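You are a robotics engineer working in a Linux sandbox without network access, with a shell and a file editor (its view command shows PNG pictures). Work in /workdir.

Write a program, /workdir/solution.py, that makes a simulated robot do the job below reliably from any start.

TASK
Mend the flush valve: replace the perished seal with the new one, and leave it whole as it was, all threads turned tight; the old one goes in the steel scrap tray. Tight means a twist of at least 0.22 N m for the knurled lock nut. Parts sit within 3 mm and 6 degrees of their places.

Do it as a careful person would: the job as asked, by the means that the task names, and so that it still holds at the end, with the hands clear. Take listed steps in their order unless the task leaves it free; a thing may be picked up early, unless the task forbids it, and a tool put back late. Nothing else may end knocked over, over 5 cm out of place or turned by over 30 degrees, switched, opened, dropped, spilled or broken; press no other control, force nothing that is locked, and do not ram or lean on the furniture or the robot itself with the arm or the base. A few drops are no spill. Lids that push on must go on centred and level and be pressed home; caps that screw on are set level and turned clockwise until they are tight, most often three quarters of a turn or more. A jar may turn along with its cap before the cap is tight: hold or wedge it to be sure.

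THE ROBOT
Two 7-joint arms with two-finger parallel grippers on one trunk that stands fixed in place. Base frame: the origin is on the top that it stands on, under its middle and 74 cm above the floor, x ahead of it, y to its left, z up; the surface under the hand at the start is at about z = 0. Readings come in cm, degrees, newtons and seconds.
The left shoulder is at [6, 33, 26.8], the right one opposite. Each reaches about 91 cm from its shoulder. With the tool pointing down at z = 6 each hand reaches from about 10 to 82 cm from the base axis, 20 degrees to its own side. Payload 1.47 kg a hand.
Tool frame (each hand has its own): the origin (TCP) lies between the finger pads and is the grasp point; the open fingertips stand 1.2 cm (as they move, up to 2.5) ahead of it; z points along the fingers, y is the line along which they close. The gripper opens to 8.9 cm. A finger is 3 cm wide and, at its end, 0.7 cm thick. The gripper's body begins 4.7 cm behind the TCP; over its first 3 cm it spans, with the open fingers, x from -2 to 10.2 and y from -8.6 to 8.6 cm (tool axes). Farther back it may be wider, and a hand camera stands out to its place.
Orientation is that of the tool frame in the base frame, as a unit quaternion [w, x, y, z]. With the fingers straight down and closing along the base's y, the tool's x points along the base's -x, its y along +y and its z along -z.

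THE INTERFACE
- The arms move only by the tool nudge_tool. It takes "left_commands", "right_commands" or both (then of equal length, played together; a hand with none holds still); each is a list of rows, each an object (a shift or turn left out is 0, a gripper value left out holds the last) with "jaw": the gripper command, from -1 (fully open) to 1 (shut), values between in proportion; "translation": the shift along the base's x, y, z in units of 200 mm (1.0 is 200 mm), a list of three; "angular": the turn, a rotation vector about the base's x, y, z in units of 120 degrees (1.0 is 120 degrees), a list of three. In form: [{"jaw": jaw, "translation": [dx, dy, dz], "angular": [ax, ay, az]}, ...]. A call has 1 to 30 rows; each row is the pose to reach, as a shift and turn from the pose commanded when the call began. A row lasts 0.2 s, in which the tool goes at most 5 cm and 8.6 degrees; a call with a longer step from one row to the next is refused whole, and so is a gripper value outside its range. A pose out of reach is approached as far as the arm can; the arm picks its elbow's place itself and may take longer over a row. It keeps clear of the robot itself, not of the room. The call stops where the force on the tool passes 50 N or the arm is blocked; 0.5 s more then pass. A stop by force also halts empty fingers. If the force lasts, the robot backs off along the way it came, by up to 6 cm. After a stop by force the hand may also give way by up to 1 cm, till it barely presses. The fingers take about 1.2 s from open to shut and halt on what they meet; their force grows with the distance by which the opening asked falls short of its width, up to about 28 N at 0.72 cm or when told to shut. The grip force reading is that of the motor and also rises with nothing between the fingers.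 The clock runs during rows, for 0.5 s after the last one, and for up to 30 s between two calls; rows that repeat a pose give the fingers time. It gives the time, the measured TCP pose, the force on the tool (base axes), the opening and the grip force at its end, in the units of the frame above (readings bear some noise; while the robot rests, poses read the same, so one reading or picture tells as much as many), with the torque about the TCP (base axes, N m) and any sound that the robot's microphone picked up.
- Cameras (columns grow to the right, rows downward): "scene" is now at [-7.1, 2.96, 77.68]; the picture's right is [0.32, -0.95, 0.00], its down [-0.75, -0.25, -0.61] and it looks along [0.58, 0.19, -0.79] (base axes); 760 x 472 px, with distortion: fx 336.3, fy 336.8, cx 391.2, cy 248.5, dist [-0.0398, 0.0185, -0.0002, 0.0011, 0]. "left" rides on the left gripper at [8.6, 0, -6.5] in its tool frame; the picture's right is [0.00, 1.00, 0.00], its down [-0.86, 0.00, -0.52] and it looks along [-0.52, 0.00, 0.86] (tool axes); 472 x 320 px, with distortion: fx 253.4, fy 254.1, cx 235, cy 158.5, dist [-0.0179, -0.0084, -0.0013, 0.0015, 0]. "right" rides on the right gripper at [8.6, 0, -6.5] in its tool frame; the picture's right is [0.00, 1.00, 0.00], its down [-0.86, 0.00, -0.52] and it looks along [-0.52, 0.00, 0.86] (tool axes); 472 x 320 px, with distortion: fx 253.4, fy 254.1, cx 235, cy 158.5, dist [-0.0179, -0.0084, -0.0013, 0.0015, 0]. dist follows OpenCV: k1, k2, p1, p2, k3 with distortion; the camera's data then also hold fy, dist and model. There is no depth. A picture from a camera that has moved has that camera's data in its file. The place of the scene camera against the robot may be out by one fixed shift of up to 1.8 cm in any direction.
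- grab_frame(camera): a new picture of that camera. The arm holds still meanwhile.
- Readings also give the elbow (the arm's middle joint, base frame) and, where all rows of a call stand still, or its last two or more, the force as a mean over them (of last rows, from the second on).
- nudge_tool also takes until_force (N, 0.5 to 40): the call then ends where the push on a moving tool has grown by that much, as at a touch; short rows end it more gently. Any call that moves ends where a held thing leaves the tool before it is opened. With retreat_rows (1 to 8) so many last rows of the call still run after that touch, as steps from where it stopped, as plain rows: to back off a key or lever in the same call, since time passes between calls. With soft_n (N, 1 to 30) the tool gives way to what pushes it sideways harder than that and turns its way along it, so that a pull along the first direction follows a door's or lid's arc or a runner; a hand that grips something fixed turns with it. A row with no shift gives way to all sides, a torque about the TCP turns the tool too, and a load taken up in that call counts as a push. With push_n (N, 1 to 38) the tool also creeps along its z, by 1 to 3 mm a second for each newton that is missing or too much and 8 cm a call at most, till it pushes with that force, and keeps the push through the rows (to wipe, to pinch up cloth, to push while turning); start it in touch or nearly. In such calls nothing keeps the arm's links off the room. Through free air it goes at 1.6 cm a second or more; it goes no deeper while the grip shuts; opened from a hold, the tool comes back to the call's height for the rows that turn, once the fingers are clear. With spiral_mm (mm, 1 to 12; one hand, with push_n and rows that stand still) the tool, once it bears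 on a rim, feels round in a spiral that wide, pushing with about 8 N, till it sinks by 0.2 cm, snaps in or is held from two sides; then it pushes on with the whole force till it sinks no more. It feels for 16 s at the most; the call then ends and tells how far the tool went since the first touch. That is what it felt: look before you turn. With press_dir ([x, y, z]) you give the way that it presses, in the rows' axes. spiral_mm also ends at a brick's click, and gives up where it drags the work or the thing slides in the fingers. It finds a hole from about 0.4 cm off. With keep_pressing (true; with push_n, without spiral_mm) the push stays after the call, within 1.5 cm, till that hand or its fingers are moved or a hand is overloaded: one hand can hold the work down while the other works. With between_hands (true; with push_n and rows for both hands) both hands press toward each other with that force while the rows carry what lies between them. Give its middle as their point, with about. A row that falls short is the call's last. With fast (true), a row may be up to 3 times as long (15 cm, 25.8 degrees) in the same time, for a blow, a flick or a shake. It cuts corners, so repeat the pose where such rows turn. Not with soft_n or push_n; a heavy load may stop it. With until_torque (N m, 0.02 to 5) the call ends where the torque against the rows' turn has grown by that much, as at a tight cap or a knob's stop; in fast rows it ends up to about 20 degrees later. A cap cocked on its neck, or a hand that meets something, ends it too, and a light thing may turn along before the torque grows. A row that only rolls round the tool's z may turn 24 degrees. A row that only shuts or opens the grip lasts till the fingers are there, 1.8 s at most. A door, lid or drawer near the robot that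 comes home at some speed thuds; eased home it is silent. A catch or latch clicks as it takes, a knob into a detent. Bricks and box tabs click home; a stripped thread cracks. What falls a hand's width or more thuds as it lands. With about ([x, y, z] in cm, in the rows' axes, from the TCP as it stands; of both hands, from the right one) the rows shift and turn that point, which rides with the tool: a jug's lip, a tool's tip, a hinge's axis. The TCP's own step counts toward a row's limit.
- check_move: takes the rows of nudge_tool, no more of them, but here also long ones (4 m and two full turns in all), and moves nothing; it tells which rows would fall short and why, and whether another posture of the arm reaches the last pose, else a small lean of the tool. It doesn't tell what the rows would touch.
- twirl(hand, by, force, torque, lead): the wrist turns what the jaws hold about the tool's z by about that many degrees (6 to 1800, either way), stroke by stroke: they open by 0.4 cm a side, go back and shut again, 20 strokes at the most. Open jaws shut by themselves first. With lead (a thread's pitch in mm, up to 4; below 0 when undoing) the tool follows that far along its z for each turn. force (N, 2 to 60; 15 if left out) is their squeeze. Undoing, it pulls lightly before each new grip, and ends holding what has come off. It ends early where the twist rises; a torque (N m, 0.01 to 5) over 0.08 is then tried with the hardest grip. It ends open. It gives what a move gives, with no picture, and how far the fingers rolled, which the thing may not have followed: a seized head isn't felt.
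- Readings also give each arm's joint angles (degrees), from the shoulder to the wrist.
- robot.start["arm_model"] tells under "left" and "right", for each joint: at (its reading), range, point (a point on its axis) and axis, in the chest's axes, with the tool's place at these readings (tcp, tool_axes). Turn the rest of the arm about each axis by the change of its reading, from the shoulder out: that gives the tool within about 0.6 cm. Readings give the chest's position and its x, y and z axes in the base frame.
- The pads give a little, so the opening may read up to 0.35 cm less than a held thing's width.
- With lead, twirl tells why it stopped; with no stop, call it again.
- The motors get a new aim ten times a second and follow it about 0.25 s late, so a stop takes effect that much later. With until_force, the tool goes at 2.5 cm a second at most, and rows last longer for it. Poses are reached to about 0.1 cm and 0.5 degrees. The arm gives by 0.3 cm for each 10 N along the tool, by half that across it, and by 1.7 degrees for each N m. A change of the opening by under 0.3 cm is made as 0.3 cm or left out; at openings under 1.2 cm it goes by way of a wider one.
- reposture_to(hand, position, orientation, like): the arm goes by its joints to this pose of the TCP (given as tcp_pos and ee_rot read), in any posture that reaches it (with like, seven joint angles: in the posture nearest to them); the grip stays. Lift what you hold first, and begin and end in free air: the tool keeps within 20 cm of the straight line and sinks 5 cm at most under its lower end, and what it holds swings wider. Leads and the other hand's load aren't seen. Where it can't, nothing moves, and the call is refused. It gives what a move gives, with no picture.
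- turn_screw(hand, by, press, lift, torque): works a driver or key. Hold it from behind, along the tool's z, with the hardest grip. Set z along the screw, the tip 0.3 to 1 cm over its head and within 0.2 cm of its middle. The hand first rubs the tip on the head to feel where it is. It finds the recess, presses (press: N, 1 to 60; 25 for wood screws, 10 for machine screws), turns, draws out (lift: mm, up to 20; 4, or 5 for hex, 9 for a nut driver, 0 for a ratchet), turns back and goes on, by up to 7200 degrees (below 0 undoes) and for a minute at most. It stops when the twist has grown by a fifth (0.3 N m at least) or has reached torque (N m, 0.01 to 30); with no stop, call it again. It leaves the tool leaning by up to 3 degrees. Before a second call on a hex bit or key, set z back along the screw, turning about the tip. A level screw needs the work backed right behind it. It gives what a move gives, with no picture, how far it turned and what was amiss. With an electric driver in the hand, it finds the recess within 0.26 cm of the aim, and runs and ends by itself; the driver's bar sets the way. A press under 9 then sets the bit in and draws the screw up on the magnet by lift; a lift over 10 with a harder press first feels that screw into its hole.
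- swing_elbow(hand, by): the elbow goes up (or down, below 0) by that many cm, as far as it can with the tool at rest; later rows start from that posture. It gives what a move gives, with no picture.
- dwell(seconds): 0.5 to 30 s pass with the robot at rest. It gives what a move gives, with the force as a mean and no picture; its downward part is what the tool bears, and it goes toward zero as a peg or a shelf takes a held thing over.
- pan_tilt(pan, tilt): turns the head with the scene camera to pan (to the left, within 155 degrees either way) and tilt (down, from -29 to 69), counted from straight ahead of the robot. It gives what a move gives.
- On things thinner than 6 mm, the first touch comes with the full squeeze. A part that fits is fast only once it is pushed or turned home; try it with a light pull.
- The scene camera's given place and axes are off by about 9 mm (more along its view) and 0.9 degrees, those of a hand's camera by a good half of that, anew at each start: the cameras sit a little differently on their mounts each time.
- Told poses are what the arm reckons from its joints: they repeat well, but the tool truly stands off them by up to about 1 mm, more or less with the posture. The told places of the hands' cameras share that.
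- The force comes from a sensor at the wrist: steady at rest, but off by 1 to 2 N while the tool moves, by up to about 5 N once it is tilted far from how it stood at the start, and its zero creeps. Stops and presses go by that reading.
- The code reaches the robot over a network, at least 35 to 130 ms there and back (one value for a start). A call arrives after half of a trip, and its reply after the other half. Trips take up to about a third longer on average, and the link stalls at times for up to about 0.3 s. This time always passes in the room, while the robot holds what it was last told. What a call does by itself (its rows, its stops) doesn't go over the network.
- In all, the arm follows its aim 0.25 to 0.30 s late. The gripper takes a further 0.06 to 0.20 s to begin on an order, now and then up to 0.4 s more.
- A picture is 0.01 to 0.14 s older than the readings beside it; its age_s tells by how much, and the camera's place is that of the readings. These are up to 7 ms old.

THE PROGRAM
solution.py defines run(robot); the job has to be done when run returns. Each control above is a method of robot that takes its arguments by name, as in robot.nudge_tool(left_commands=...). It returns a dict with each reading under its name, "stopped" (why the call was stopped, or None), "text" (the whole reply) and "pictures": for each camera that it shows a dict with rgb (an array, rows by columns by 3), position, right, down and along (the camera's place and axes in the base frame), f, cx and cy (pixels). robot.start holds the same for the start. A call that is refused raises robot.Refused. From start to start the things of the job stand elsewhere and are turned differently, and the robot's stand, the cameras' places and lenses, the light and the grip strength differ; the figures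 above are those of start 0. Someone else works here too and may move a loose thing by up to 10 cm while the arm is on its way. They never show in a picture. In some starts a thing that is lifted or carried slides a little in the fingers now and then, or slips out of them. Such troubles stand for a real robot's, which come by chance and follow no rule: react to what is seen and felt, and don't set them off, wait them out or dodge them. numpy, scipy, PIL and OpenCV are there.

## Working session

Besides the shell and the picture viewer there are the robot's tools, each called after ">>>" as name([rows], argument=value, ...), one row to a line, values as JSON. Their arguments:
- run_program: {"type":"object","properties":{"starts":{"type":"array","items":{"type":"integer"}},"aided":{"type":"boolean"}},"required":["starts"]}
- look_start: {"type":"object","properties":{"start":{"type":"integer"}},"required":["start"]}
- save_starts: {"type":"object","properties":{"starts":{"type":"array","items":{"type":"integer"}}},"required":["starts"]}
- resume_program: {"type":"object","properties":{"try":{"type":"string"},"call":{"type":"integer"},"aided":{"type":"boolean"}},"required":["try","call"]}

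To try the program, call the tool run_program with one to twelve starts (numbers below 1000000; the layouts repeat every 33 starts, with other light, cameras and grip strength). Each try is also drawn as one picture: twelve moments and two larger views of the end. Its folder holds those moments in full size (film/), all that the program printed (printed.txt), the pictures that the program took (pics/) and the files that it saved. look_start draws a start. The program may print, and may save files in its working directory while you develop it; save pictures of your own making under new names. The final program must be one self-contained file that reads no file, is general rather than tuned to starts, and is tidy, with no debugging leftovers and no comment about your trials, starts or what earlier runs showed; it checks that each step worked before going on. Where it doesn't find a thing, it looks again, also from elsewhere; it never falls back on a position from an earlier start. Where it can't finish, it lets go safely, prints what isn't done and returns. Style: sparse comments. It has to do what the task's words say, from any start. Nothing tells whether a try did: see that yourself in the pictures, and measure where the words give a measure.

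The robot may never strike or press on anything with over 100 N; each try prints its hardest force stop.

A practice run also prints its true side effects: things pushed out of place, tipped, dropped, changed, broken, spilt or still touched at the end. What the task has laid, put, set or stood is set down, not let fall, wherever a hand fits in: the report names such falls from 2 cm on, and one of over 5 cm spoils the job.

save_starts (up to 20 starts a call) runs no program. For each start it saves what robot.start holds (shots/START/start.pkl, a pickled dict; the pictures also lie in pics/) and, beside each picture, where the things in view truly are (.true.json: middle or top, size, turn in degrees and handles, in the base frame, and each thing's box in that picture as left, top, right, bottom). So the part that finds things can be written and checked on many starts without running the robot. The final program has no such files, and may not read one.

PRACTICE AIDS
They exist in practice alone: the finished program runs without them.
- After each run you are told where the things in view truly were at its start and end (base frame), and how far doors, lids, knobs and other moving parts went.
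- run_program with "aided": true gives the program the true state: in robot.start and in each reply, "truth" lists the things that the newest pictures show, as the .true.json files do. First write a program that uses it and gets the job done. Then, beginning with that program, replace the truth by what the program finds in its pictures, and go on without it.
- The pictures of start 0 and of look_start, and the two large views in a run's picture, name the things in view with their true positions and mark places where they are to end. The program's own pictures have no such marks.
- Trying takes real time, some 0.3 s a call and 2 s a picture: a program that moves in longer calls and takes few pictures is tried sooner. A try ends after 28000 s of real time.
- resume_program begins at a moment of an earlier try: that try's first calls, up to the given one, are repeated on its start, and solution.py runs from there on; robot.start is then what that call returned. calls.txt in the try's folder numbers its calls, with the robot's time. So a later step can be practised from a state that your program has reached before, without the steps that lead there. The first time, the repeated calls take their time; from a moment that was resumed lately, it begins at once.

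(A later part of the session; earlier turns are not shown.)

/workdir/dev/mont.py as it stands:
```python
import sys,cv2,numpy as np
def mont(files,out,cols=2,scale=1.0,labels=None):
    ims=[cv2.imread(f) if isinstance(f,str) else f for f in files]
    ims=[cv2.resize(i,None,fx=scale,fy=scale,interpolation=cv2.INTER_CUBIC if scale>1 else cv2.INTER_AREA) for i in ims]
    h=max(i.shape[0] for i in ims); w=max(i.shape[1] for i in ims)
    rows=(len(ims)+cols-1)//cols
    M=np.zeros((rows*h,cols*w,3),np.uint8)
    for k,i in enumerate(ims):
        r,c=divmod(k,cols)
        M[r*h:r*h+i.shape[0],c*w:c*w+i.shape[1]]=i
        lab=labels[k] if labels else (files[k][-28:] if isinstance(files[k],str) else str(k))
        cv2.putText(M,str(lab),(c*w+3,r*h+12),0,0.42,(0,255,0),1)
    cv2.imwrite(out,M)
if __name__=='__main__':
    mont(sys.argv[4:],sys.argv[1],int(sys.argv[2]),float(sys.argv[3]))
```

View /tmp/m.png

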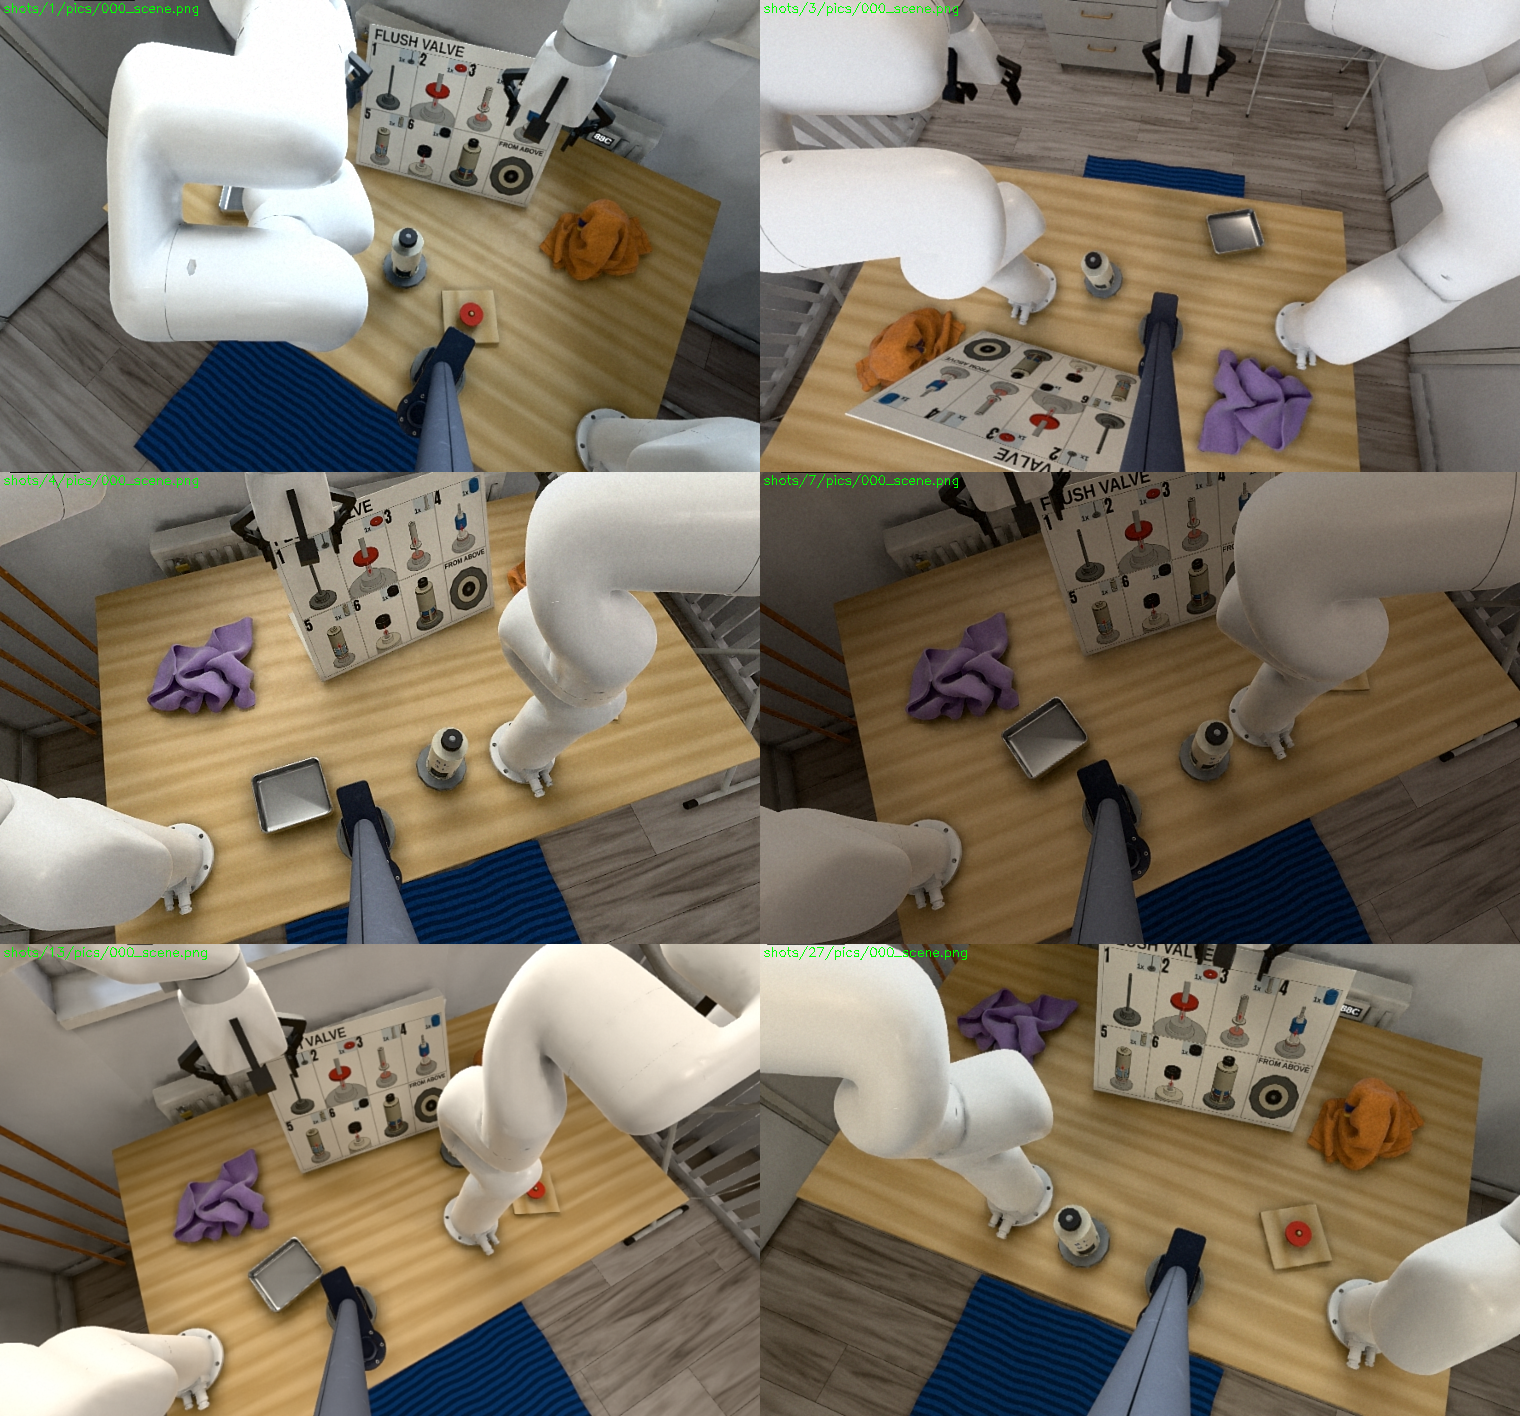

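View /tmp/m2.png

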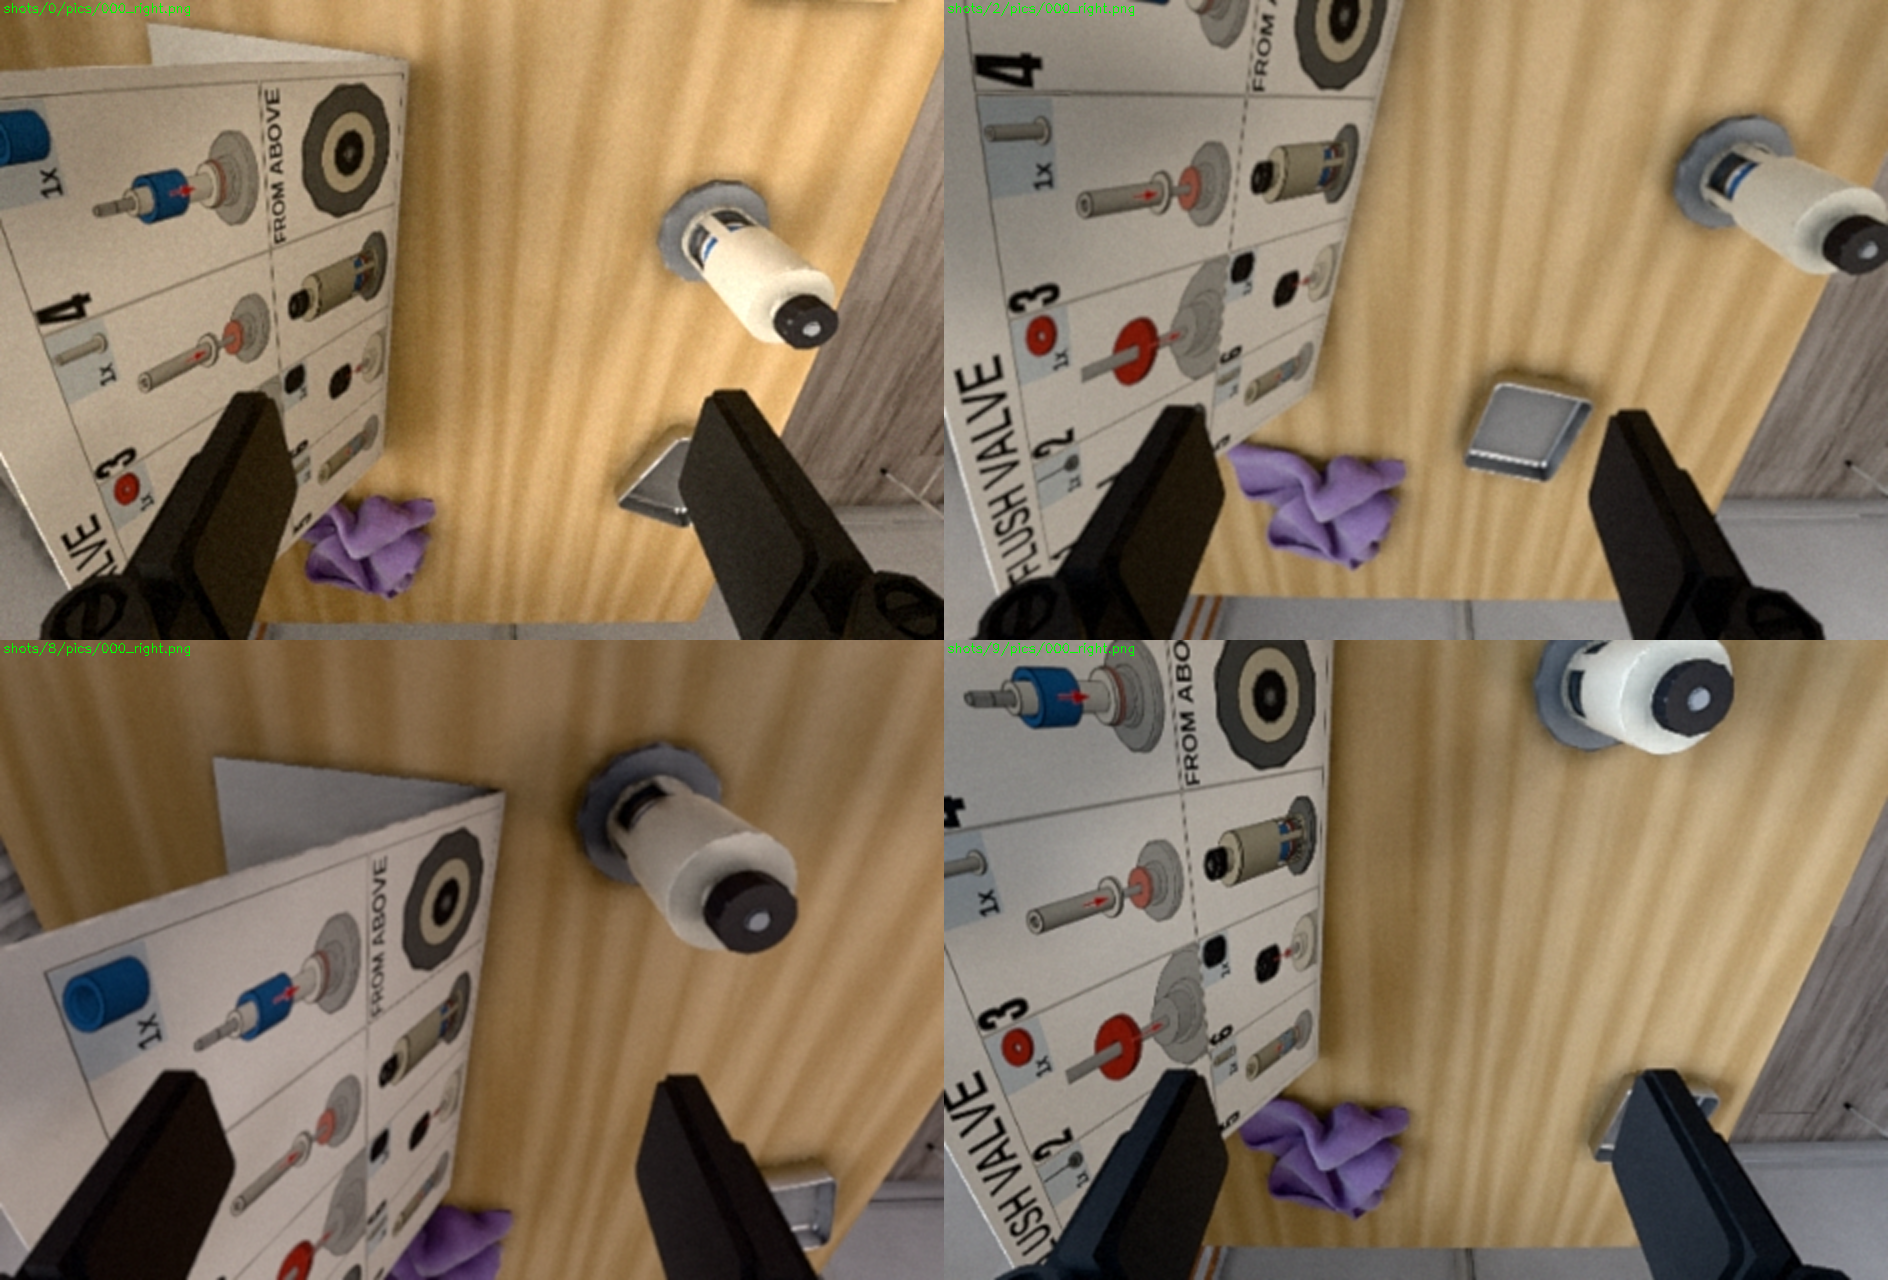

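```bash
cd /workdir; cat > dev/head.py <<'E'
import numpy as np, cv2, pickle, json, time
from scipy.spatial.transform import Rotation as Rot

def q2R(q): return Rot.from_quat([q[1],q[2],q[3],q[0]]).as_matrix()
def R2q(R):
    q=Rot.from_matrix(R).as_quat(); return [float(q[3]),float(q[0]),float(q[1]),float(q[2])]
def Rz(d): return Rot.from_euler('z',d,degrees=True).as_matrix()
def tool(az,pitch,cam_up=True):
    "fingers point along azimuth az, pitch below horizontal"
    a,p=np.radians([az,pitch])
    z=np.array([np.cos(a)*np.cos(p),np.sin(a)*np.cos(p),-np.sin(p)])
    x=np.array([np.cos(a)*np.sin(p),np.sin(a)*np.sin(p),np.cos(p)])
    if not cam_up: x=-x
    return np.column_stack([x,np.cross(z,x),z])
def jaw(w): return float(np.clip(1-2*w/8.9,-1,1))
class B:
    def __init__(s,robot):
        s.r=robot; s.last=robot.start; s.truth={}; s.note(robot.start)
    def note(s,rep):
        s.last=rep
        for t in rep.get('truth',[]) if isinstance(rep.get('truth',[]),list) else rep['truth'].get('things',[]):
            s.truth[t['name']]=t
        return rep
    def pos(s,h): return np.array(s.last[h+'_tcp_pos'])
    def R(s,h): return q2R(s.last[h+'_ee_rot'])
    def show(s,h,tag=''):
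        l=s.last
        print(tag,'t',l['time'],'pos',l[h+'_tcp_pos'],'F',l[h+'_force'],'M',l[h+'_moment'],'open',l[h+'_opening'],'gf',l[h+'_grip_force'],'q',l[h+'_joint angles'],'stop',l['stopped'])
    def move(s,h,p=None,R=None,w=None,step=4.0,astep=8.0,hold=0,**kw):
        p0,R0=s.pos(h),s.R(h)
        d=np.zeros(3) if p is None else np.array(p,float)-p0
        rv=np.zeros(3) if R is None else Rot.from_matrix(R@R0.T).as_rotvec(degrees=True)
        n=max(1,int(np.ceil(max(np.linalg.norm(d)/step,np.linalg.norm(rv)/astep))))
        if n+hold>30:
            s.move(h,p0+d/2,Rot.from_rotvec(rv/2,degrees=True).as_matrix()@R0,w,step,astep,**kw)
            return s.move(h,p,R,w,step,astep,hold,**kw)
        rows=[]
        for k in list(range(1,n+1))+[n]*hold:
            row={'translation':(d*k/n/20).tolist(),'angular':(rv*k/n/120).tolist()}
            if w is not None: row['jaw']=jaw(w)
            rows.append(row)
        return s.note(s.r.nudge_tool(**{h+'_commands':rows},**kw))
    def grip(s,h,w):
        return s.note(s.r.nudge_tool(**{h+'_commands':[{'jaw':jaw(w)}]}))
    def pic(s,cam,name):
        rep=s.note(s.r.grab_frame(camera=cam)); p=rep['pictures'][cam]
        cv2.imwrite(name+'.png',p['rgb'][:,:,::-1]); pickle.dump(p,open(name+'.pkl','wb'))
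        return p
E
cat > dev/e1.py <<'E'
def run(robot):
    b=B(robot)
    print(robot.start.keys())
    print(str(robot.start.get('truth'))[:600])
    v=np.array([48.2,24.7,0])
    b.move('right',[35,-5,45]); b.show('right')
    print(b.last['text']); print(b.last.keys(), b.last['pictures'].keys())
    b.move('left',[50,12,28],tool(-90,30)); b.show('left'); 
    b.move('left',[50,8,22],tool(-90,0)); b.show('left'); b.pic('left','leaf')
    b.move('left',[60,0,22],tool(-90,0)); b.show('left'); b.pic('left','leaf2')
    b.move('left',[44,0,22],tool(-90,0)); b.show('left'); b.pic('left','leaf3')
    b.move('left',[44,15,32],tool(-45,30)); b.show('left')
    b.move('left',[36,24.7,25],tool(0,30)); b.show('left'); b.pic('left','v1')
    b.move('left',[42,24.7,7],tool(0,15)); b.show('left'); b.pic('left','v2')
    b.pic('scene','sc')
E
cat dev/head.py dev/e1.py > solution.py
```

```text
(no output)
```

>>> run_program(starts=[0], aided=true)

```text
start 0: the program crashed; ended at 6 s after 4 calls; force stops 0; side effects: none; picture: runs/003_start0/film.png
truly, at the start (base frame, cm): flush valve base middle [48.2, 24.7, 8.1], turned 177.0 degrees; new seal middle [25.1, 28.5, 2.3], turned 179.0 degrees; overflow tube middle [48.2, 24.7, 8.2], turned 177.0 degrees; valve float middle [48.2, 24.7, 6.0], turned 177.0 degrees; valve housing middle [48.2, 24.7, 7.8], turned 177.0 degrees; knurled lock nut middle [48.2, 24.7, 15.2], turned 177.0 degrees; perished seal middle [48.2, 24.7, 3.5], turned 177.0 degrees; scrap top [78.9, 28.2, 0.4], turned 154.0 degrees; valve leaflet middle [53.8, -13.7, 13.3], turned 172.0 degrees; seal board middle [25.1, 28.5, 1.4], turned 179.0 degrees; small t-shirt middle [13.9, -12.8, 3.2], its own corners (two of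 the hem, then the upper outer ends) [[13.5, -4.9, 0.1], [14.3, -12.1, 0.1], [4.1, -17.7, 0.1], [21.6, -7.3, 0.1]], the middle of its top edge [11.7, -21.2, 0.5], 21% lying open
truly, at the end (base frame, cm): flush valve base middle [48.2, 24.7, 8.1], turned 177.0 degrees; new seal middle [25.1, 28.5, 2.3], turned 179.0 degrees; overflow tube middle [48.2, 24.7, 8.2], turned 177.0 degrees; valve float middle [48.2, 24.7, 6.0], turned 177.0 degrees; valve housing middle [48.2, 24.7, 7.8], turned 177.0 degrees; knurled lock nut middle [48.2, 24.7, 15.2], turned 177.0 degrees; perished seal middle [48.2, 24.7, 3.5], turned 177.0 degrees; valve leaflet middle [53.8, -13.7, 13.3], turned 172.0 degrees; seal board middle [25.1, 28.5, 1.4], turned 179.0 degrees; steel scrap tray middle [78.9, 28.2, 1.4], turned 154.0 degrees
entre': [48.2, 24.7, 6.0], 'size': [4.3, 4.3, 3.6], 'yaw': 177.0, 'tilt': 0, 'foot_top_z': [4.2, 7.8]}, {'name': 'valve housing', 'centre': [48.2, 24.7, 7.8], 'size': [5.8, 5.8
 t 1.4 pos [34.96, -5.03, 44.94] F [0.1, 0.2, -0.1] M [-0.04, 0.02, 0.0] open 8.89 gf 0.0 q [40.8, -10.2, 2.7, 91.2, 0.5, 98.9, -136.4] stop None
time: 1.4
left_tcp_pos: [33.97, 31.43, 34.83]
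left_ee_rot: [-0.001, 0.001, 1.0, -0.001]
left_force: [0.1, 0.0, 0.0]
left_moment: [-0.01, 0.01, -0.01]
left_opening: 8.89
left_grip_force: 0.0
left_joint angles: [54.1, -48.3, -30.7, 129.1, -22.4, 94.6, -149.4]
left_elbow: [-2.9, 49.9, 49.7]
right_tcp_pos: [34.96, -5.03, 44.94]
right_ee_rot: [0.001, 0.001, 1.0, 0.001]
right_force: [0.1, 0.2, -0.1]
right_moment: [-0.04, 0.02, 0.0]
right_opening: 8.89
right_grip_force: 0.0
right_joint angles: [40.8, -10.2, 2.7, 91.2, 0.5, 98.9, -136.4]
right_elbow: [5.8, -32.8, 56.6]
right joints allow a turn about the tool's z of: [310.0, -40.0]
chest position: [-0.0, -0.01, 26.8]
chest axes: [[1.0, 0.0, 0.0], [0.0, 1.0, 0.0], [0.0, 0.0, 1.0]]
head pan, tilt: [18.4, 52.2]
dict_keys(['stopped', 'text', 'time', 'left_tcp_pos', 'left_ee_rot', 'left_force', 'left_moment', 'left_opening', 'left_grip_force', 'left_joint angles', 'left_elbow', 'right_tcp_pos', 'right_ee_rot', 'right_force', 'right_moment', 'right_opening', 'right_grip_force', 'right_joint angles', 'right_elbow', "right joints allow a turn about the tool's z of", 'chest position', 'chest axes', 'head pan, tilt', 'truth', 'pictures']) dict_keys([])
 t 4.8 pos [50.03, 12.01, 27.98] F [-0.7, 0.1, -0.5] M [-0.06, -0.05, 0.08] open 8.89 gf 0.1 q [67.7, -2.6, -64.4, 125.0, 63.5, 70.3, -118.2] stop None
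 t 6.1 pos [50.02, 8.04, 22.04] F [-0.1, -0.4, 0.2] M [0.01, -0.01, 0.04] open 8.89 gf 0.0 q [48.8, 29.5, -53.1, 128.2, 102.9, 109.4, -144.9] stop None
Traceback (most recent call last):
  File "solution.py", line 58, in run
    b.move('left',[60,0,22],tool(-90,0)); b.show('left'); b.pic('left','leaf2')
    ~~~~~~^^^^^^^^^^^^^^^^^^^^^^^^^^^^^^
  File "solution.py", line 30, in move
    p0,R0=s.pos(h),s.R(h)
          ~~~~~^^^
  File "solution.py", line 24, in pos
    def pos(s,h): return np.array(s.last[h+'_tcp_pos'])
                                  ~~~~~~^^^^^^^^^^^^^^
KeyError: 'left_tcp_pos'
```

```bash
cd /workdir; sed -i "s/        s.last=rep$/        s.last={**s.last,**rep}/" dev/head.py; cat dev/head.py dev/e1.py > solution.py; ls -R runs/003_start0; cat runs/003_start0/calls.txt | cut -c1-200
```

```text
runs/003_start0:
calls.txt
film
film.png
leaf.pkl
leaf.png
pics
printed.txt
solution.py

runs/003_start0/film:
00_0s.png
01_0s.png
02_0s.png
03_6s.png
04_6s.png
05_6s.png
06_6s.png
07_6s.png
08_6s.png
09_6s.png
10_6s.png
11_6s.png

runs/003_start0/pics:
000_left.json
000_left.png
000_right.json
000_right.png
000_scene.json
000_scene.png
005_left.json
005_left.png
1 1.4 s nudge_tool
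2 4.8 s nudge_tool
3 6.1 s nudge_tool
4 6.2 s grab_frame
```

>>> run_program(starts=[0], aided=true)

```text
start 0: the program ran to its end; ended at 17 s after 14 calls; force stops 0; side effects: none; picture: runs/004_start0/film.png
truly, at the start (base frame, cm): flush valve base middle [48.2, 24.7, 8.1], turned 177.0 degrees; new seal middle [25.1, 28.5, 2.3], turned 179.0 degrees; overflow tube middle [48.2, 24.7, 8.2], turned 177.0 degrees; valve float middle [48.2, 24.7, 6.0], turned 177.0 degrees; valve housing middle [48.2, 24.7, 7.8], turned 177.0 degrees; knurled lock nut middle [48.2, 24.7, 15.2], turned 177.0 degrees; perished seal middle [48.2, 24.7, 3.5], turned 177.0 degrees; scrap top [78.9, 28.2, 0.4], turned 154.0 degrees; valve leaflet middle [53.8, -13.7, 13.3], turned 172.0 degrees; seal board middle [25.1, 28.5, 1.4], turned 179.0 degrees; small t-shirt middle [13.9, -12.8, 3.2], its own corners (two of the hem, then the upper outer ends) [[13.5, -4.9, 0.1], [14.3, -12.1, 0.1], [4.1, -17.7, 0.1], [21.6, -7.3, 0.1]], the middle of its top edge [11.7, -21.2, 0.5], 21% lying open
truly, at the end (base frame, cm): flush valve base middle [48.2, 24.7, 8.1], turned 177.0 degrees; overflow tube middle [48.2, 24.7, 8.2], turned 177.0 degrees; valve float middle [48.2, 24.7, 6.0], turned 177.0 degrees; valve housing middle [48.2, 24.7, 7.8], turned 177.0 degrees; knurled lock nut middle [48.2, 24.7, 15.2], turned 177.0 degrees; perished seal middle [48.2, 24.7, 3.5], turned 177.0 degrees; scrap top [78.9, 28.2, 0.4], turned 154.0 degrees; seal board middle [25.1, 28.5, 1.4], turned 179.0 degrees; steel scrap tray middle [78.9, 28.2, 1.4], turned 154.0 degrees; valve leaflet middle [53.8, -13.7, 13.3], turned 172.0 degrees
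4.2, 7.8]}, {'name': 'valve housing', 'centre': [48.2, 24.7, 7.8], 'size': [5.8, 5.8
 t 1.4 pos [34.94, -5.04, 45.03] F [0.4, 0.2, -0.1] M [-0.04, 0.05, 0.0] open 8.89 gf 0.0 q [40.8, -10.2, 2.7, 91.0, 0.5, 99.0, -136.4] stop None
time: 1.4
left_tcp_pos: [33.97, 31.42, 34.83]
left_ee_rot: [-0.001, 0.001, 1.0, -0.001]
left_force: [0.0, -0.1, 0.0]
left_moment: [0.02, 0.0, 0.0]
left_opening: 8.89
left_grip_force: 0.0
left_joint angles: [54.1, -48.3, -30.7, 129.1, -22.4, 94.6, -149.4]
left_elbow: [-2.9, 49.9, 49.7]
right_tcp_pos: [34.94, -5.04, 45.03]
right_ee_rot: [0.001, 0.001, 1.0, 0.001]
right_force: [0.4, 0.2, -0.1]
right_moment: [-0.04, 0.05, 0.0]
right_opening: 8.89
right_grip_force: 0.0
right_joint angles: [40.8, -10.2, 2.7, 91.0, 0.5, 99.0, -136.4]
right_elbow: [5.8, -32.8, 56.6]
right joints allow a turn about the tool's z of: [310.0, -40.0]
chest position: [-0.0, -0.01, 26.8]
chest axes: [[1.0, 0.0, 0.0], [0.0, 1.0, 0.0], [0.0, 0.0, 1.0]]
head pan, tilt: [18.4, 52.2]
dict_keys(['stopped', 'text', 'time', 'left_tcp_pos', 'left_ee_rot', 'left_force', 'left_moment', 'left_opening', 'left_grip_force', 'left_joint angles', 'left_elbow', 'right_tcp_pos', 'right_ee_rot', 'right_force', 'right_moment', 'right_opening', 'right_grip_force', 'right_joint angles', 'right_elbow', 'chest position', 'chest axes', 'head pan, tilt', 'truth', 'pictures', 'arm_model', "right joints allow a turn about the tool's z of"]) dict_keys([])
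 t 4.8 pos [50.01, 11.99, 27.98] F [-0.6, -0.2, -0.6] M [-0.05, -0.05, 0.08] open 8.89 gf 0.1 q [67.6, -2.5, -64.5, 125.0, 63.7, 70.5, -118.3] stop None
 t 6.1 pos [49.99, 7.97, 22.03] F [-0.6, -0.6, -0.1] M [0.0, -0.01, 0.09] open 8.89 gf 0.0 q [48.7, 29.4, -52.9, 128.1, 102.7, 109.3, -145.1] stop None
 t 7.6 pos [60.0, 0.02, 21.94] F [-0.6, -0.2, -0.3] M [-0.03, 0.0, 0.11] open 8.89 gf 0.1 q [44.2, 43.5, -43.7, 104.7, 116.5, 104.3, -133.0] stop None
 t 9.3 pos [43.96, 0.04, 22.0] F [-0.5, -0.3, -0.5] M [-0.06, -0.01, 0.07] open 8.89 gf 0.1 q [62.3, 18.2, -50.5, 138.6, 108.7, 95.1, -148.0] stop None
 t 11.4 pos [43.97, 14.97, 32.07] F [0.2, -0.4, 0.3] M [0.09, 0.06, 0.03] open 8.89 gf 0.0 q [38.5, -41.7, -10.9, 158.9, 64.5, 9.9, -78.3] stop None
 t 15.0 pos [37.3, 23.31, 26.04] F [1.3, -1.0, 0.9] M [0.1, 0.24, 0.12] open 8.89 gf 0.0 q [43.2, -79.5, -32.8, 181.2, -89.1, 38.9, 70.1] stop None
 t 16.9 pos [41.59, 24.52, 8.66] F [1.5, -1.1, 1.0] M [0.08, 0.24, 0.17] open 8.89 gf 0.1 q [79.7, -2.2, -52.0, 175.0, -151.3, 68.4, 175.1] stop None
```

```bash
cd /workdir; r=runs/004_start0; python3 - <<'E'
import cv2,sys
sys.path.insert(0,'dev')
from mont import mont
r='runs/004_start0/'
ims=[cv2.rotate(cv2.imread(r+n+'.png'),cv2.ROTATE_180) for n in ('leaf2','leaf3','v1','v2')]
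mont(ims,'/tmp/m.png',2,2)
E
```

```text
(no output)
```

View /tmp/m.png

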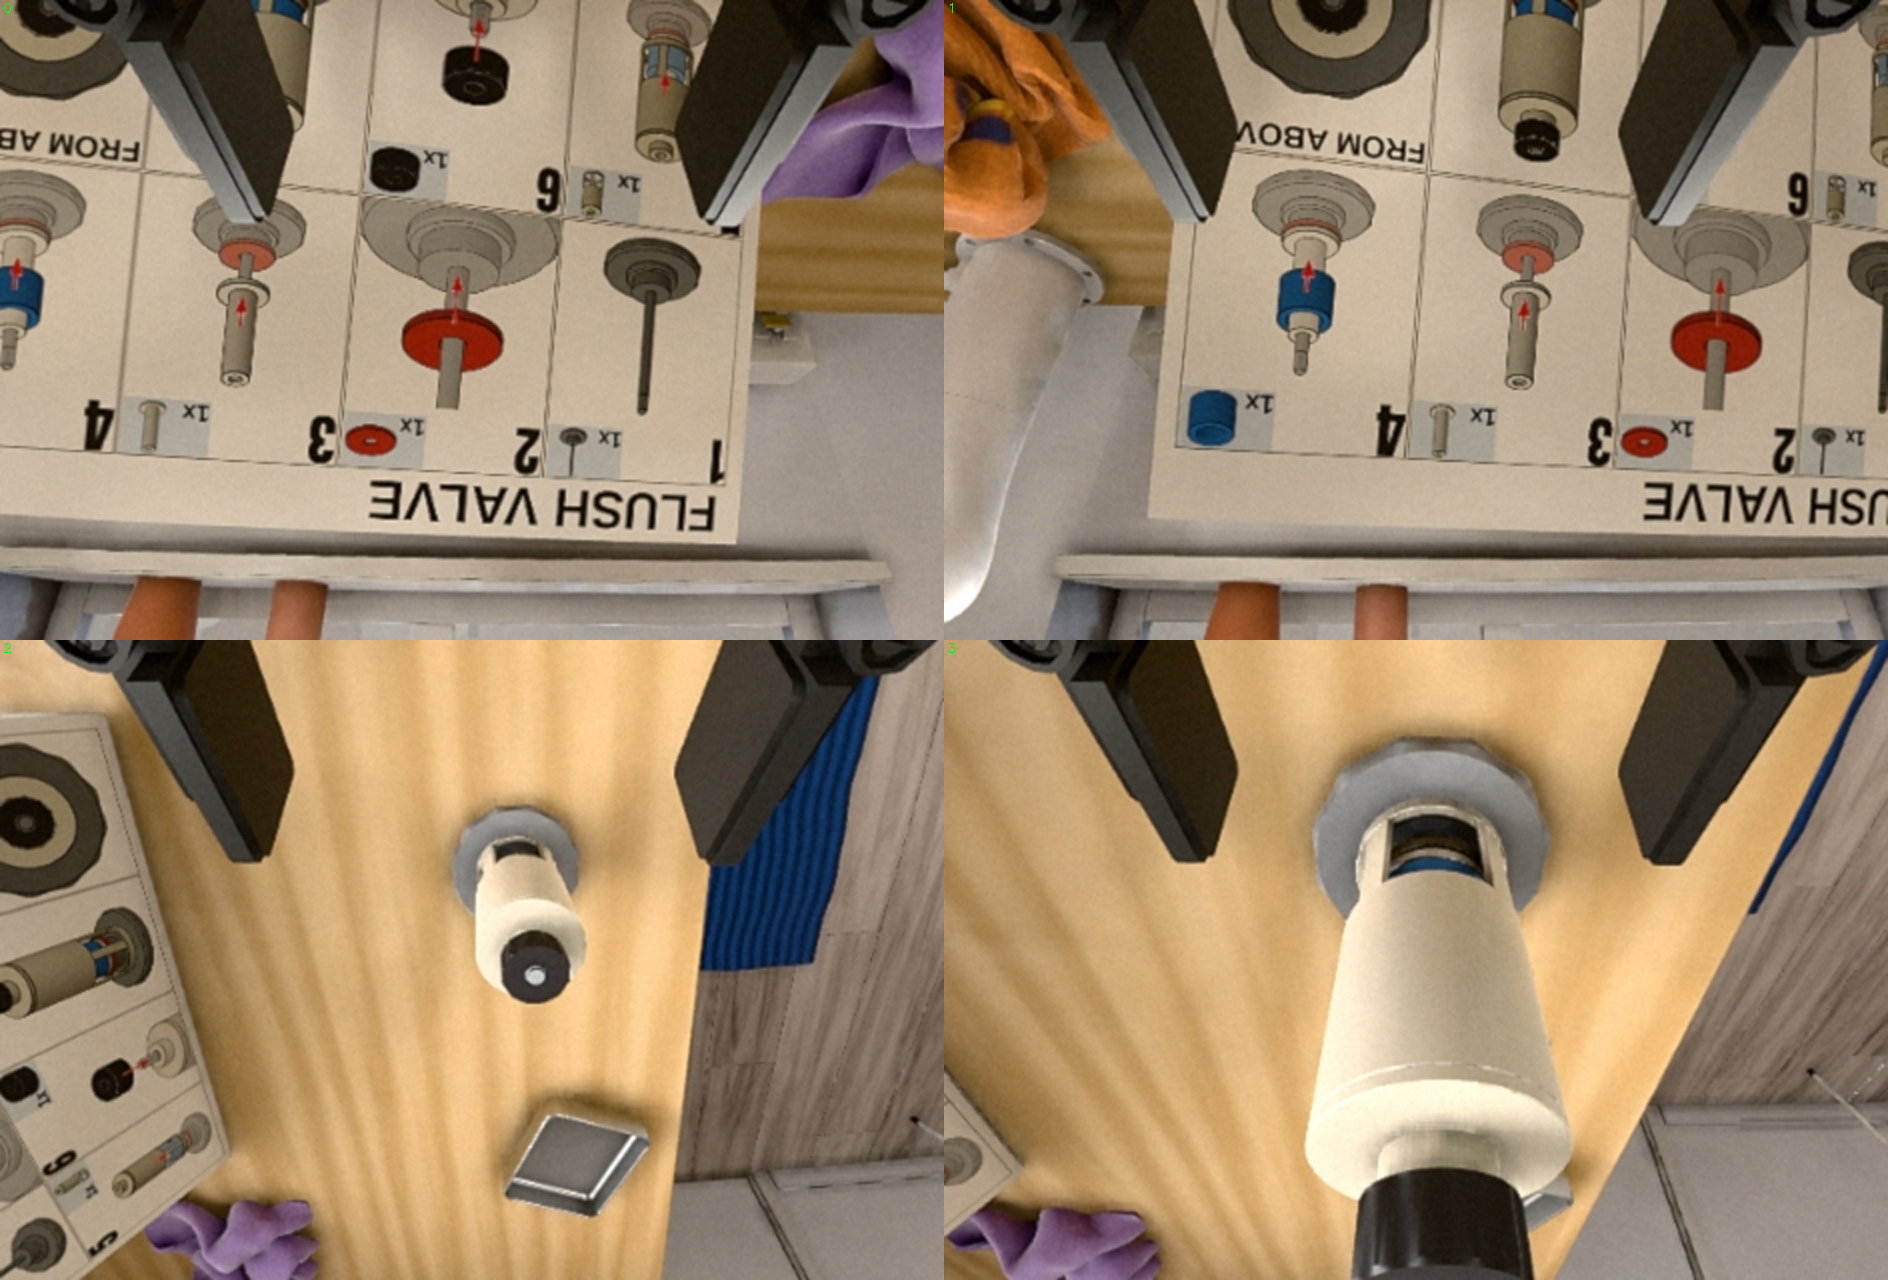

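View /workdir/runs/004_start0/film.png

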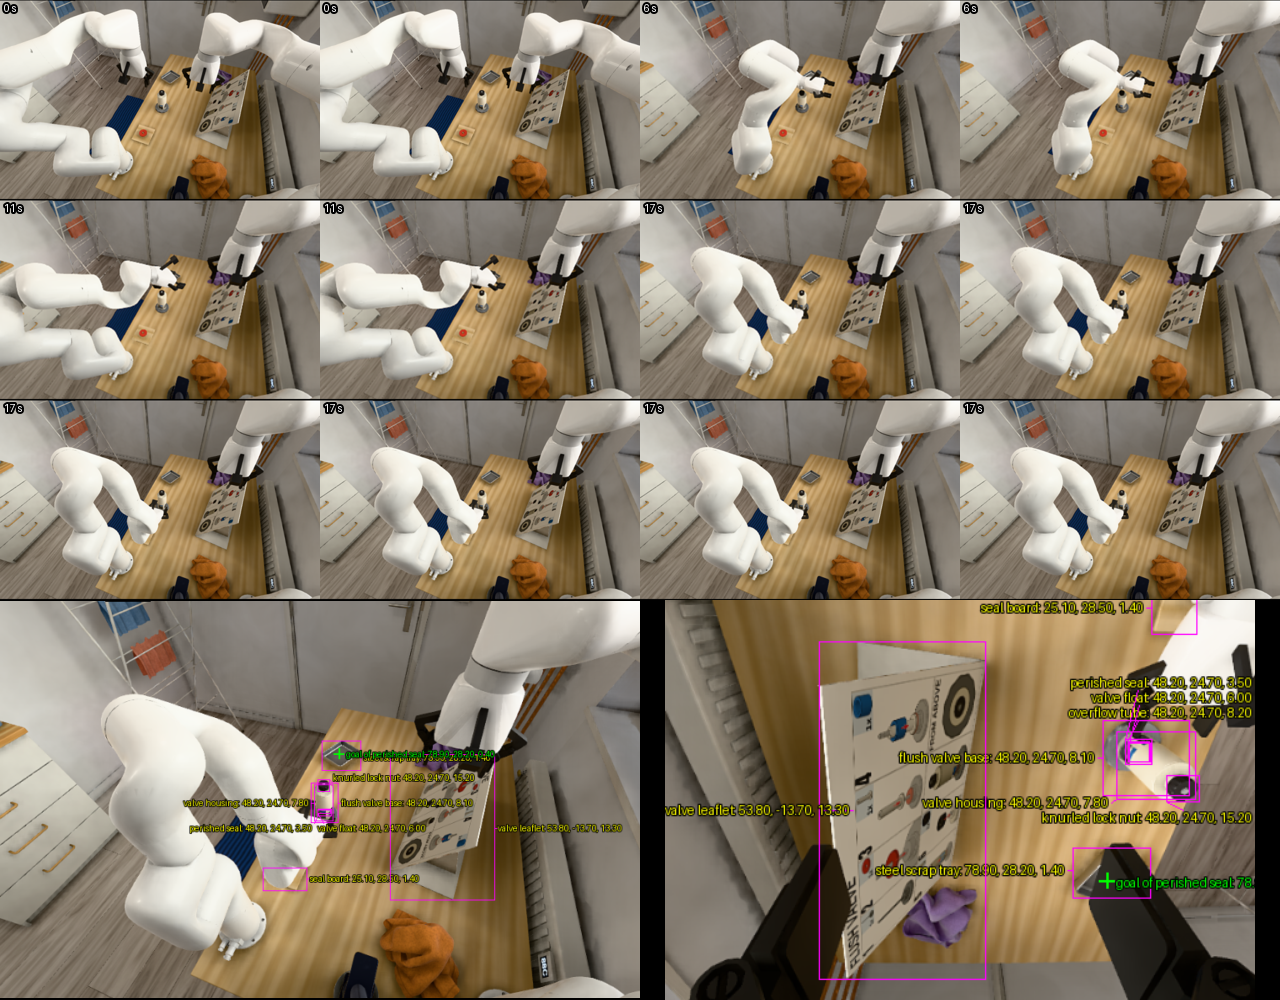

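```bash
cd /workdir; cat >> dev/head.py <<'E'
    def tr(s,*names):
        for n,t in s.truth.items():
            if any(k in n for k in names): print('   T',n,t.get('centre'),t.get('yaw'),t.get('tilt'))
    def call(s,name,**kw):
        rep=s.note(getattr(s.r,name)(**kw))
        extra=[l for l in rep['text'].split('\n') if not l.startswith(('left_','right_','chest','head','time'))]
        print(name,kw,'->',extra); return rep
E
cat > dev/e2.py <<'E'
def run(robot):
    b=B(robot)
    v=np.array([48.2,24.7,0]); Z=np.array([0,0,1.])
    D=tool(180,90)
    b.move('right',[40,0,40]); b.move('right',[48.2,2,18],tool(90,10)); b.show('right')
    b.move('left',v+22*Z,D,w=5.5); b.show('left'); b.pic('left','a')
    b.move('left',v+16.2*Z,D); b.show('left'); b.pic('left','b'); b.pic('right','b_r')
    b.grip('left',0); b.show('left'); b.pic('right','c_r');b.tr('valve','nut')
    for k in range(6):
        b.call('twirl',hand='left',by=-360,force=40,lead=-1.5); b.show('left'); b.pic('right','d%d_r'%k); b.tr('base','housing','nut')
        if b.last['left_opening']<3.6: break
E
cat dev/head.py dev/e2.py > solution.py
```

```text
(no output)
```

>>> run_program(starts=[0], aided=true)

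```text
start 0: the program ran to its end; ended at 19 s after 11 calls; force stops 0; side effects: fv nut is still touched; fv leaflet is still touched; picture: runs/005_start0/film.png
truly, at the start (base frame, cm): flush valve base middle [48.2, 24.7, 8.1], turned 177.0 degrees; new seal middle [25.1, 28.5, 2.3], turned 179.0 degrees; overflow tube middle [48.2, 24.7, 8.2], turned 177.0 degrees; valve float middle [48.2, 24.7, 6.0], turned 177.0 degrees; valve housing middle [48.2, 24.7, 7.8], turned 177.0 degrees; knurled lock nut middle [48.2, 24.7, 15.2], turned 177.0 degrees; perished seal middle [48.2, 24.7, 3.5], turned 177.0 degrees; scrap top [78.9, 28.2, 0.4], turned 154.0 degrees; valve leaflet middle [53.8, -13.7, 13.3], turned 172.0 degrees; seal board middle [25.1, 28.5, 1.4], turned 179.0 degrees; small t-shirt middle [13.9, -12.8, 3.2], its own corners (two of the hem, then the upper outer ends) [[13.5, -4.9, 0.1], [14.3, -12.1, 0.1], [4.1, -17.7, 0.1], [21.6, -7.3, 0.1]], the middle of its top edge [11.7, -21.2, 0.5], 21% lying open
truly, at the end (base frame, cm): flush valve base middle [48.2, 24.7, 8.7], turned 126.0 degrees; new seal middle [25.1, 28.5, 2.3], turned 179.0 degrees; overflow tube middle [48.2, 24.7, 8.9], turned 126.0 degrees; valve float middle [48.3, 24.7, 6.7], turned 126.0 degrees; valve housing middle [48.2, 24.7, 8.4], turned 126.0 degrees; knurled lock nut middle [48.2, 24.7, 15.8], turned 126.0 degrees; perished seal middle [48.2, 24.7, 4.1], turned 126.0 degrees; scrap top [78.9, 28.2, 0.4], turned 154.0 degrees; valve leaflet middle [53.8, -13.8, 13.3], turned 172.0 degrees; seal board middle [25.1, 28.5, 1.4], turned 179.0 degrees; steel scrap tray middle [78.9, 28.2, 1.4], turned 154.0 degrees; small t-shirt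 middle [13.9, -12.8, 3.2], its own corners (two of the hem, then the upper outer ends) [[13.5, -4.9, 0.1], [14.3, -12.1, 0.1], [4.1, -17.7, 0.1], [21.6, -7.3, 0.1]], the middle of its top edge [11.7, -21.2, 0.5], 21% lying open
 t 4.4 pos [47.98, 2.23, 23.49] F [0.4, 1.8, -0.6] M [0.01, -0.02, 0.09] open 8.89 gf 0.1 q [23.4, 12.4, -5.8, 121.9, 84.3, 71.4, -142.6] stop stopped in row 15 (right hand): the arm was blocked (hand on something outside); the commanded pose is now the measured one
 t 6.2 pos [48.28, 24.76, 21.99] F [0.3, -0.2, 0.1] M [0.03, 0.03, -0.01] open 5.49 gf 0.0 q [70.0, -11.9, -55.8, 125.2, -11.2, 62.3, -159.9] stop None
 t 7.2 pos [48.17, 24.71, 16.25] F [0.5, 0.0, -0.1] M [-0.01, 0.06, -0.01] open 5.49 gf 0.1 q [70.6, -5.8, -58.8, 131.8, -6.2, 51.0, -164.2] stop None
 t 8.7 pos [48.14, 24.71, 16.21] F [0.1, 0.5, 0.2] M [0.01, 0.01, 0.01] open 3.33 gf 27.7 q [70.6, -5.9, -58.8, 131.9, -6.3, 50.9, -164.2] stop None
   T flush valve base [48.2, 24.7, 8.1] 177.0 0
   T valve float [48.2, 24.7, 6.0] 177.0 0
   T valve housing [48.2, 24.7, 7.8] 177.0 0
   T knurled lock nut [48.2, 24.7, 15.2] 177.0 0
   T valve leaflet [53.8, -13.8, 13.3] 172.0 0
twirl {'hand': 'left', 'by': -360, 'force': 40, 'lead': -1.5} -> ['the right wrist leant on something, up to 7 N', 'hardest press of base, trunk or arm so far: 48 N', 'stops so far: 1', 'fingers rolled: -310.0', 'strokes: 2', 'stopped: it has come off its thread and is still held']
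 t 18.9 pos [48.2, 24.75, 16.87] F [0.0, 0.0, -2.7] M [0.01, 0.0, -0.01] open 3.33 gf 27.9 q [42.1, -4.0, -30.7, 131.2, -2.6, 52.1, 142.8] stop it has come off its thread and is still held
   T flush valve base [48.2, 24.7, 8.7] 126.0 0
   T valve housing [48.2, 24.7, 8.5] 126.0 0
   T knurled lock nut [48.2, 24.7, 15.9] 126.0 0
```

```bash
cd /workdir; cat >> dev/head.py <<'E'
    def roll(s,h,deg,per=12,dz=0,**kw):
        "turn about base z"
        n=int(np.ceil(abs(deg)/per))
        rows=[{'angular':[0,0,deg*k/n/120],'translation':[0,0,dz*k/n/20]} for k in range(1,n+1)]
        rep=s.note(s.r.nudge_tool(**{h+'_commands':rows},**kw))
        extra=[l for l in rep['text'].split('\n') if not l.startswith(('left_','right_','chest','head','time'))]
        print('roll',deg,kw,extra)
        return rep
E
cat > dev/e2.py <<'E'
def run(robot):
    b=B(robot)
    v=np.array([48.2,24.7,0]); Z=np.array([0,0,1.])
    D=tool(180,90)
    b.move('right',[36,8,35],tool(60,60)@Rz(180)); b.show('right')
    b.move('right',[36,8,20],tool(60,60)@Rz(180)); b.show('right')
    b.move('left',v+22*Z,D,w=5.5); b.show('left'); b.pic('left','a')
    b.move('left',v+16.2*Z,D); b.show('left'); b.pic('left','b'); b.pic('right','b_r')
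    b.grip('left',0); b.show('left'); b.pic('right','c_r');b.tr('valve','nut')
    b.note(robot.nudge_tool(left_commands=[{}]*8,push_n=20,keep_pressing=True)); b.show('left')
    for k in range(6):
        b.roll('left',15,per=5,push_n=20,keep_pressing=True); b.show('left'); b.pic('right','d%d_r'%k); b.tr('base','housing','nut')
E
cat dev/head.py dev/e2.py > solution.py
```

```text
(no output)
```

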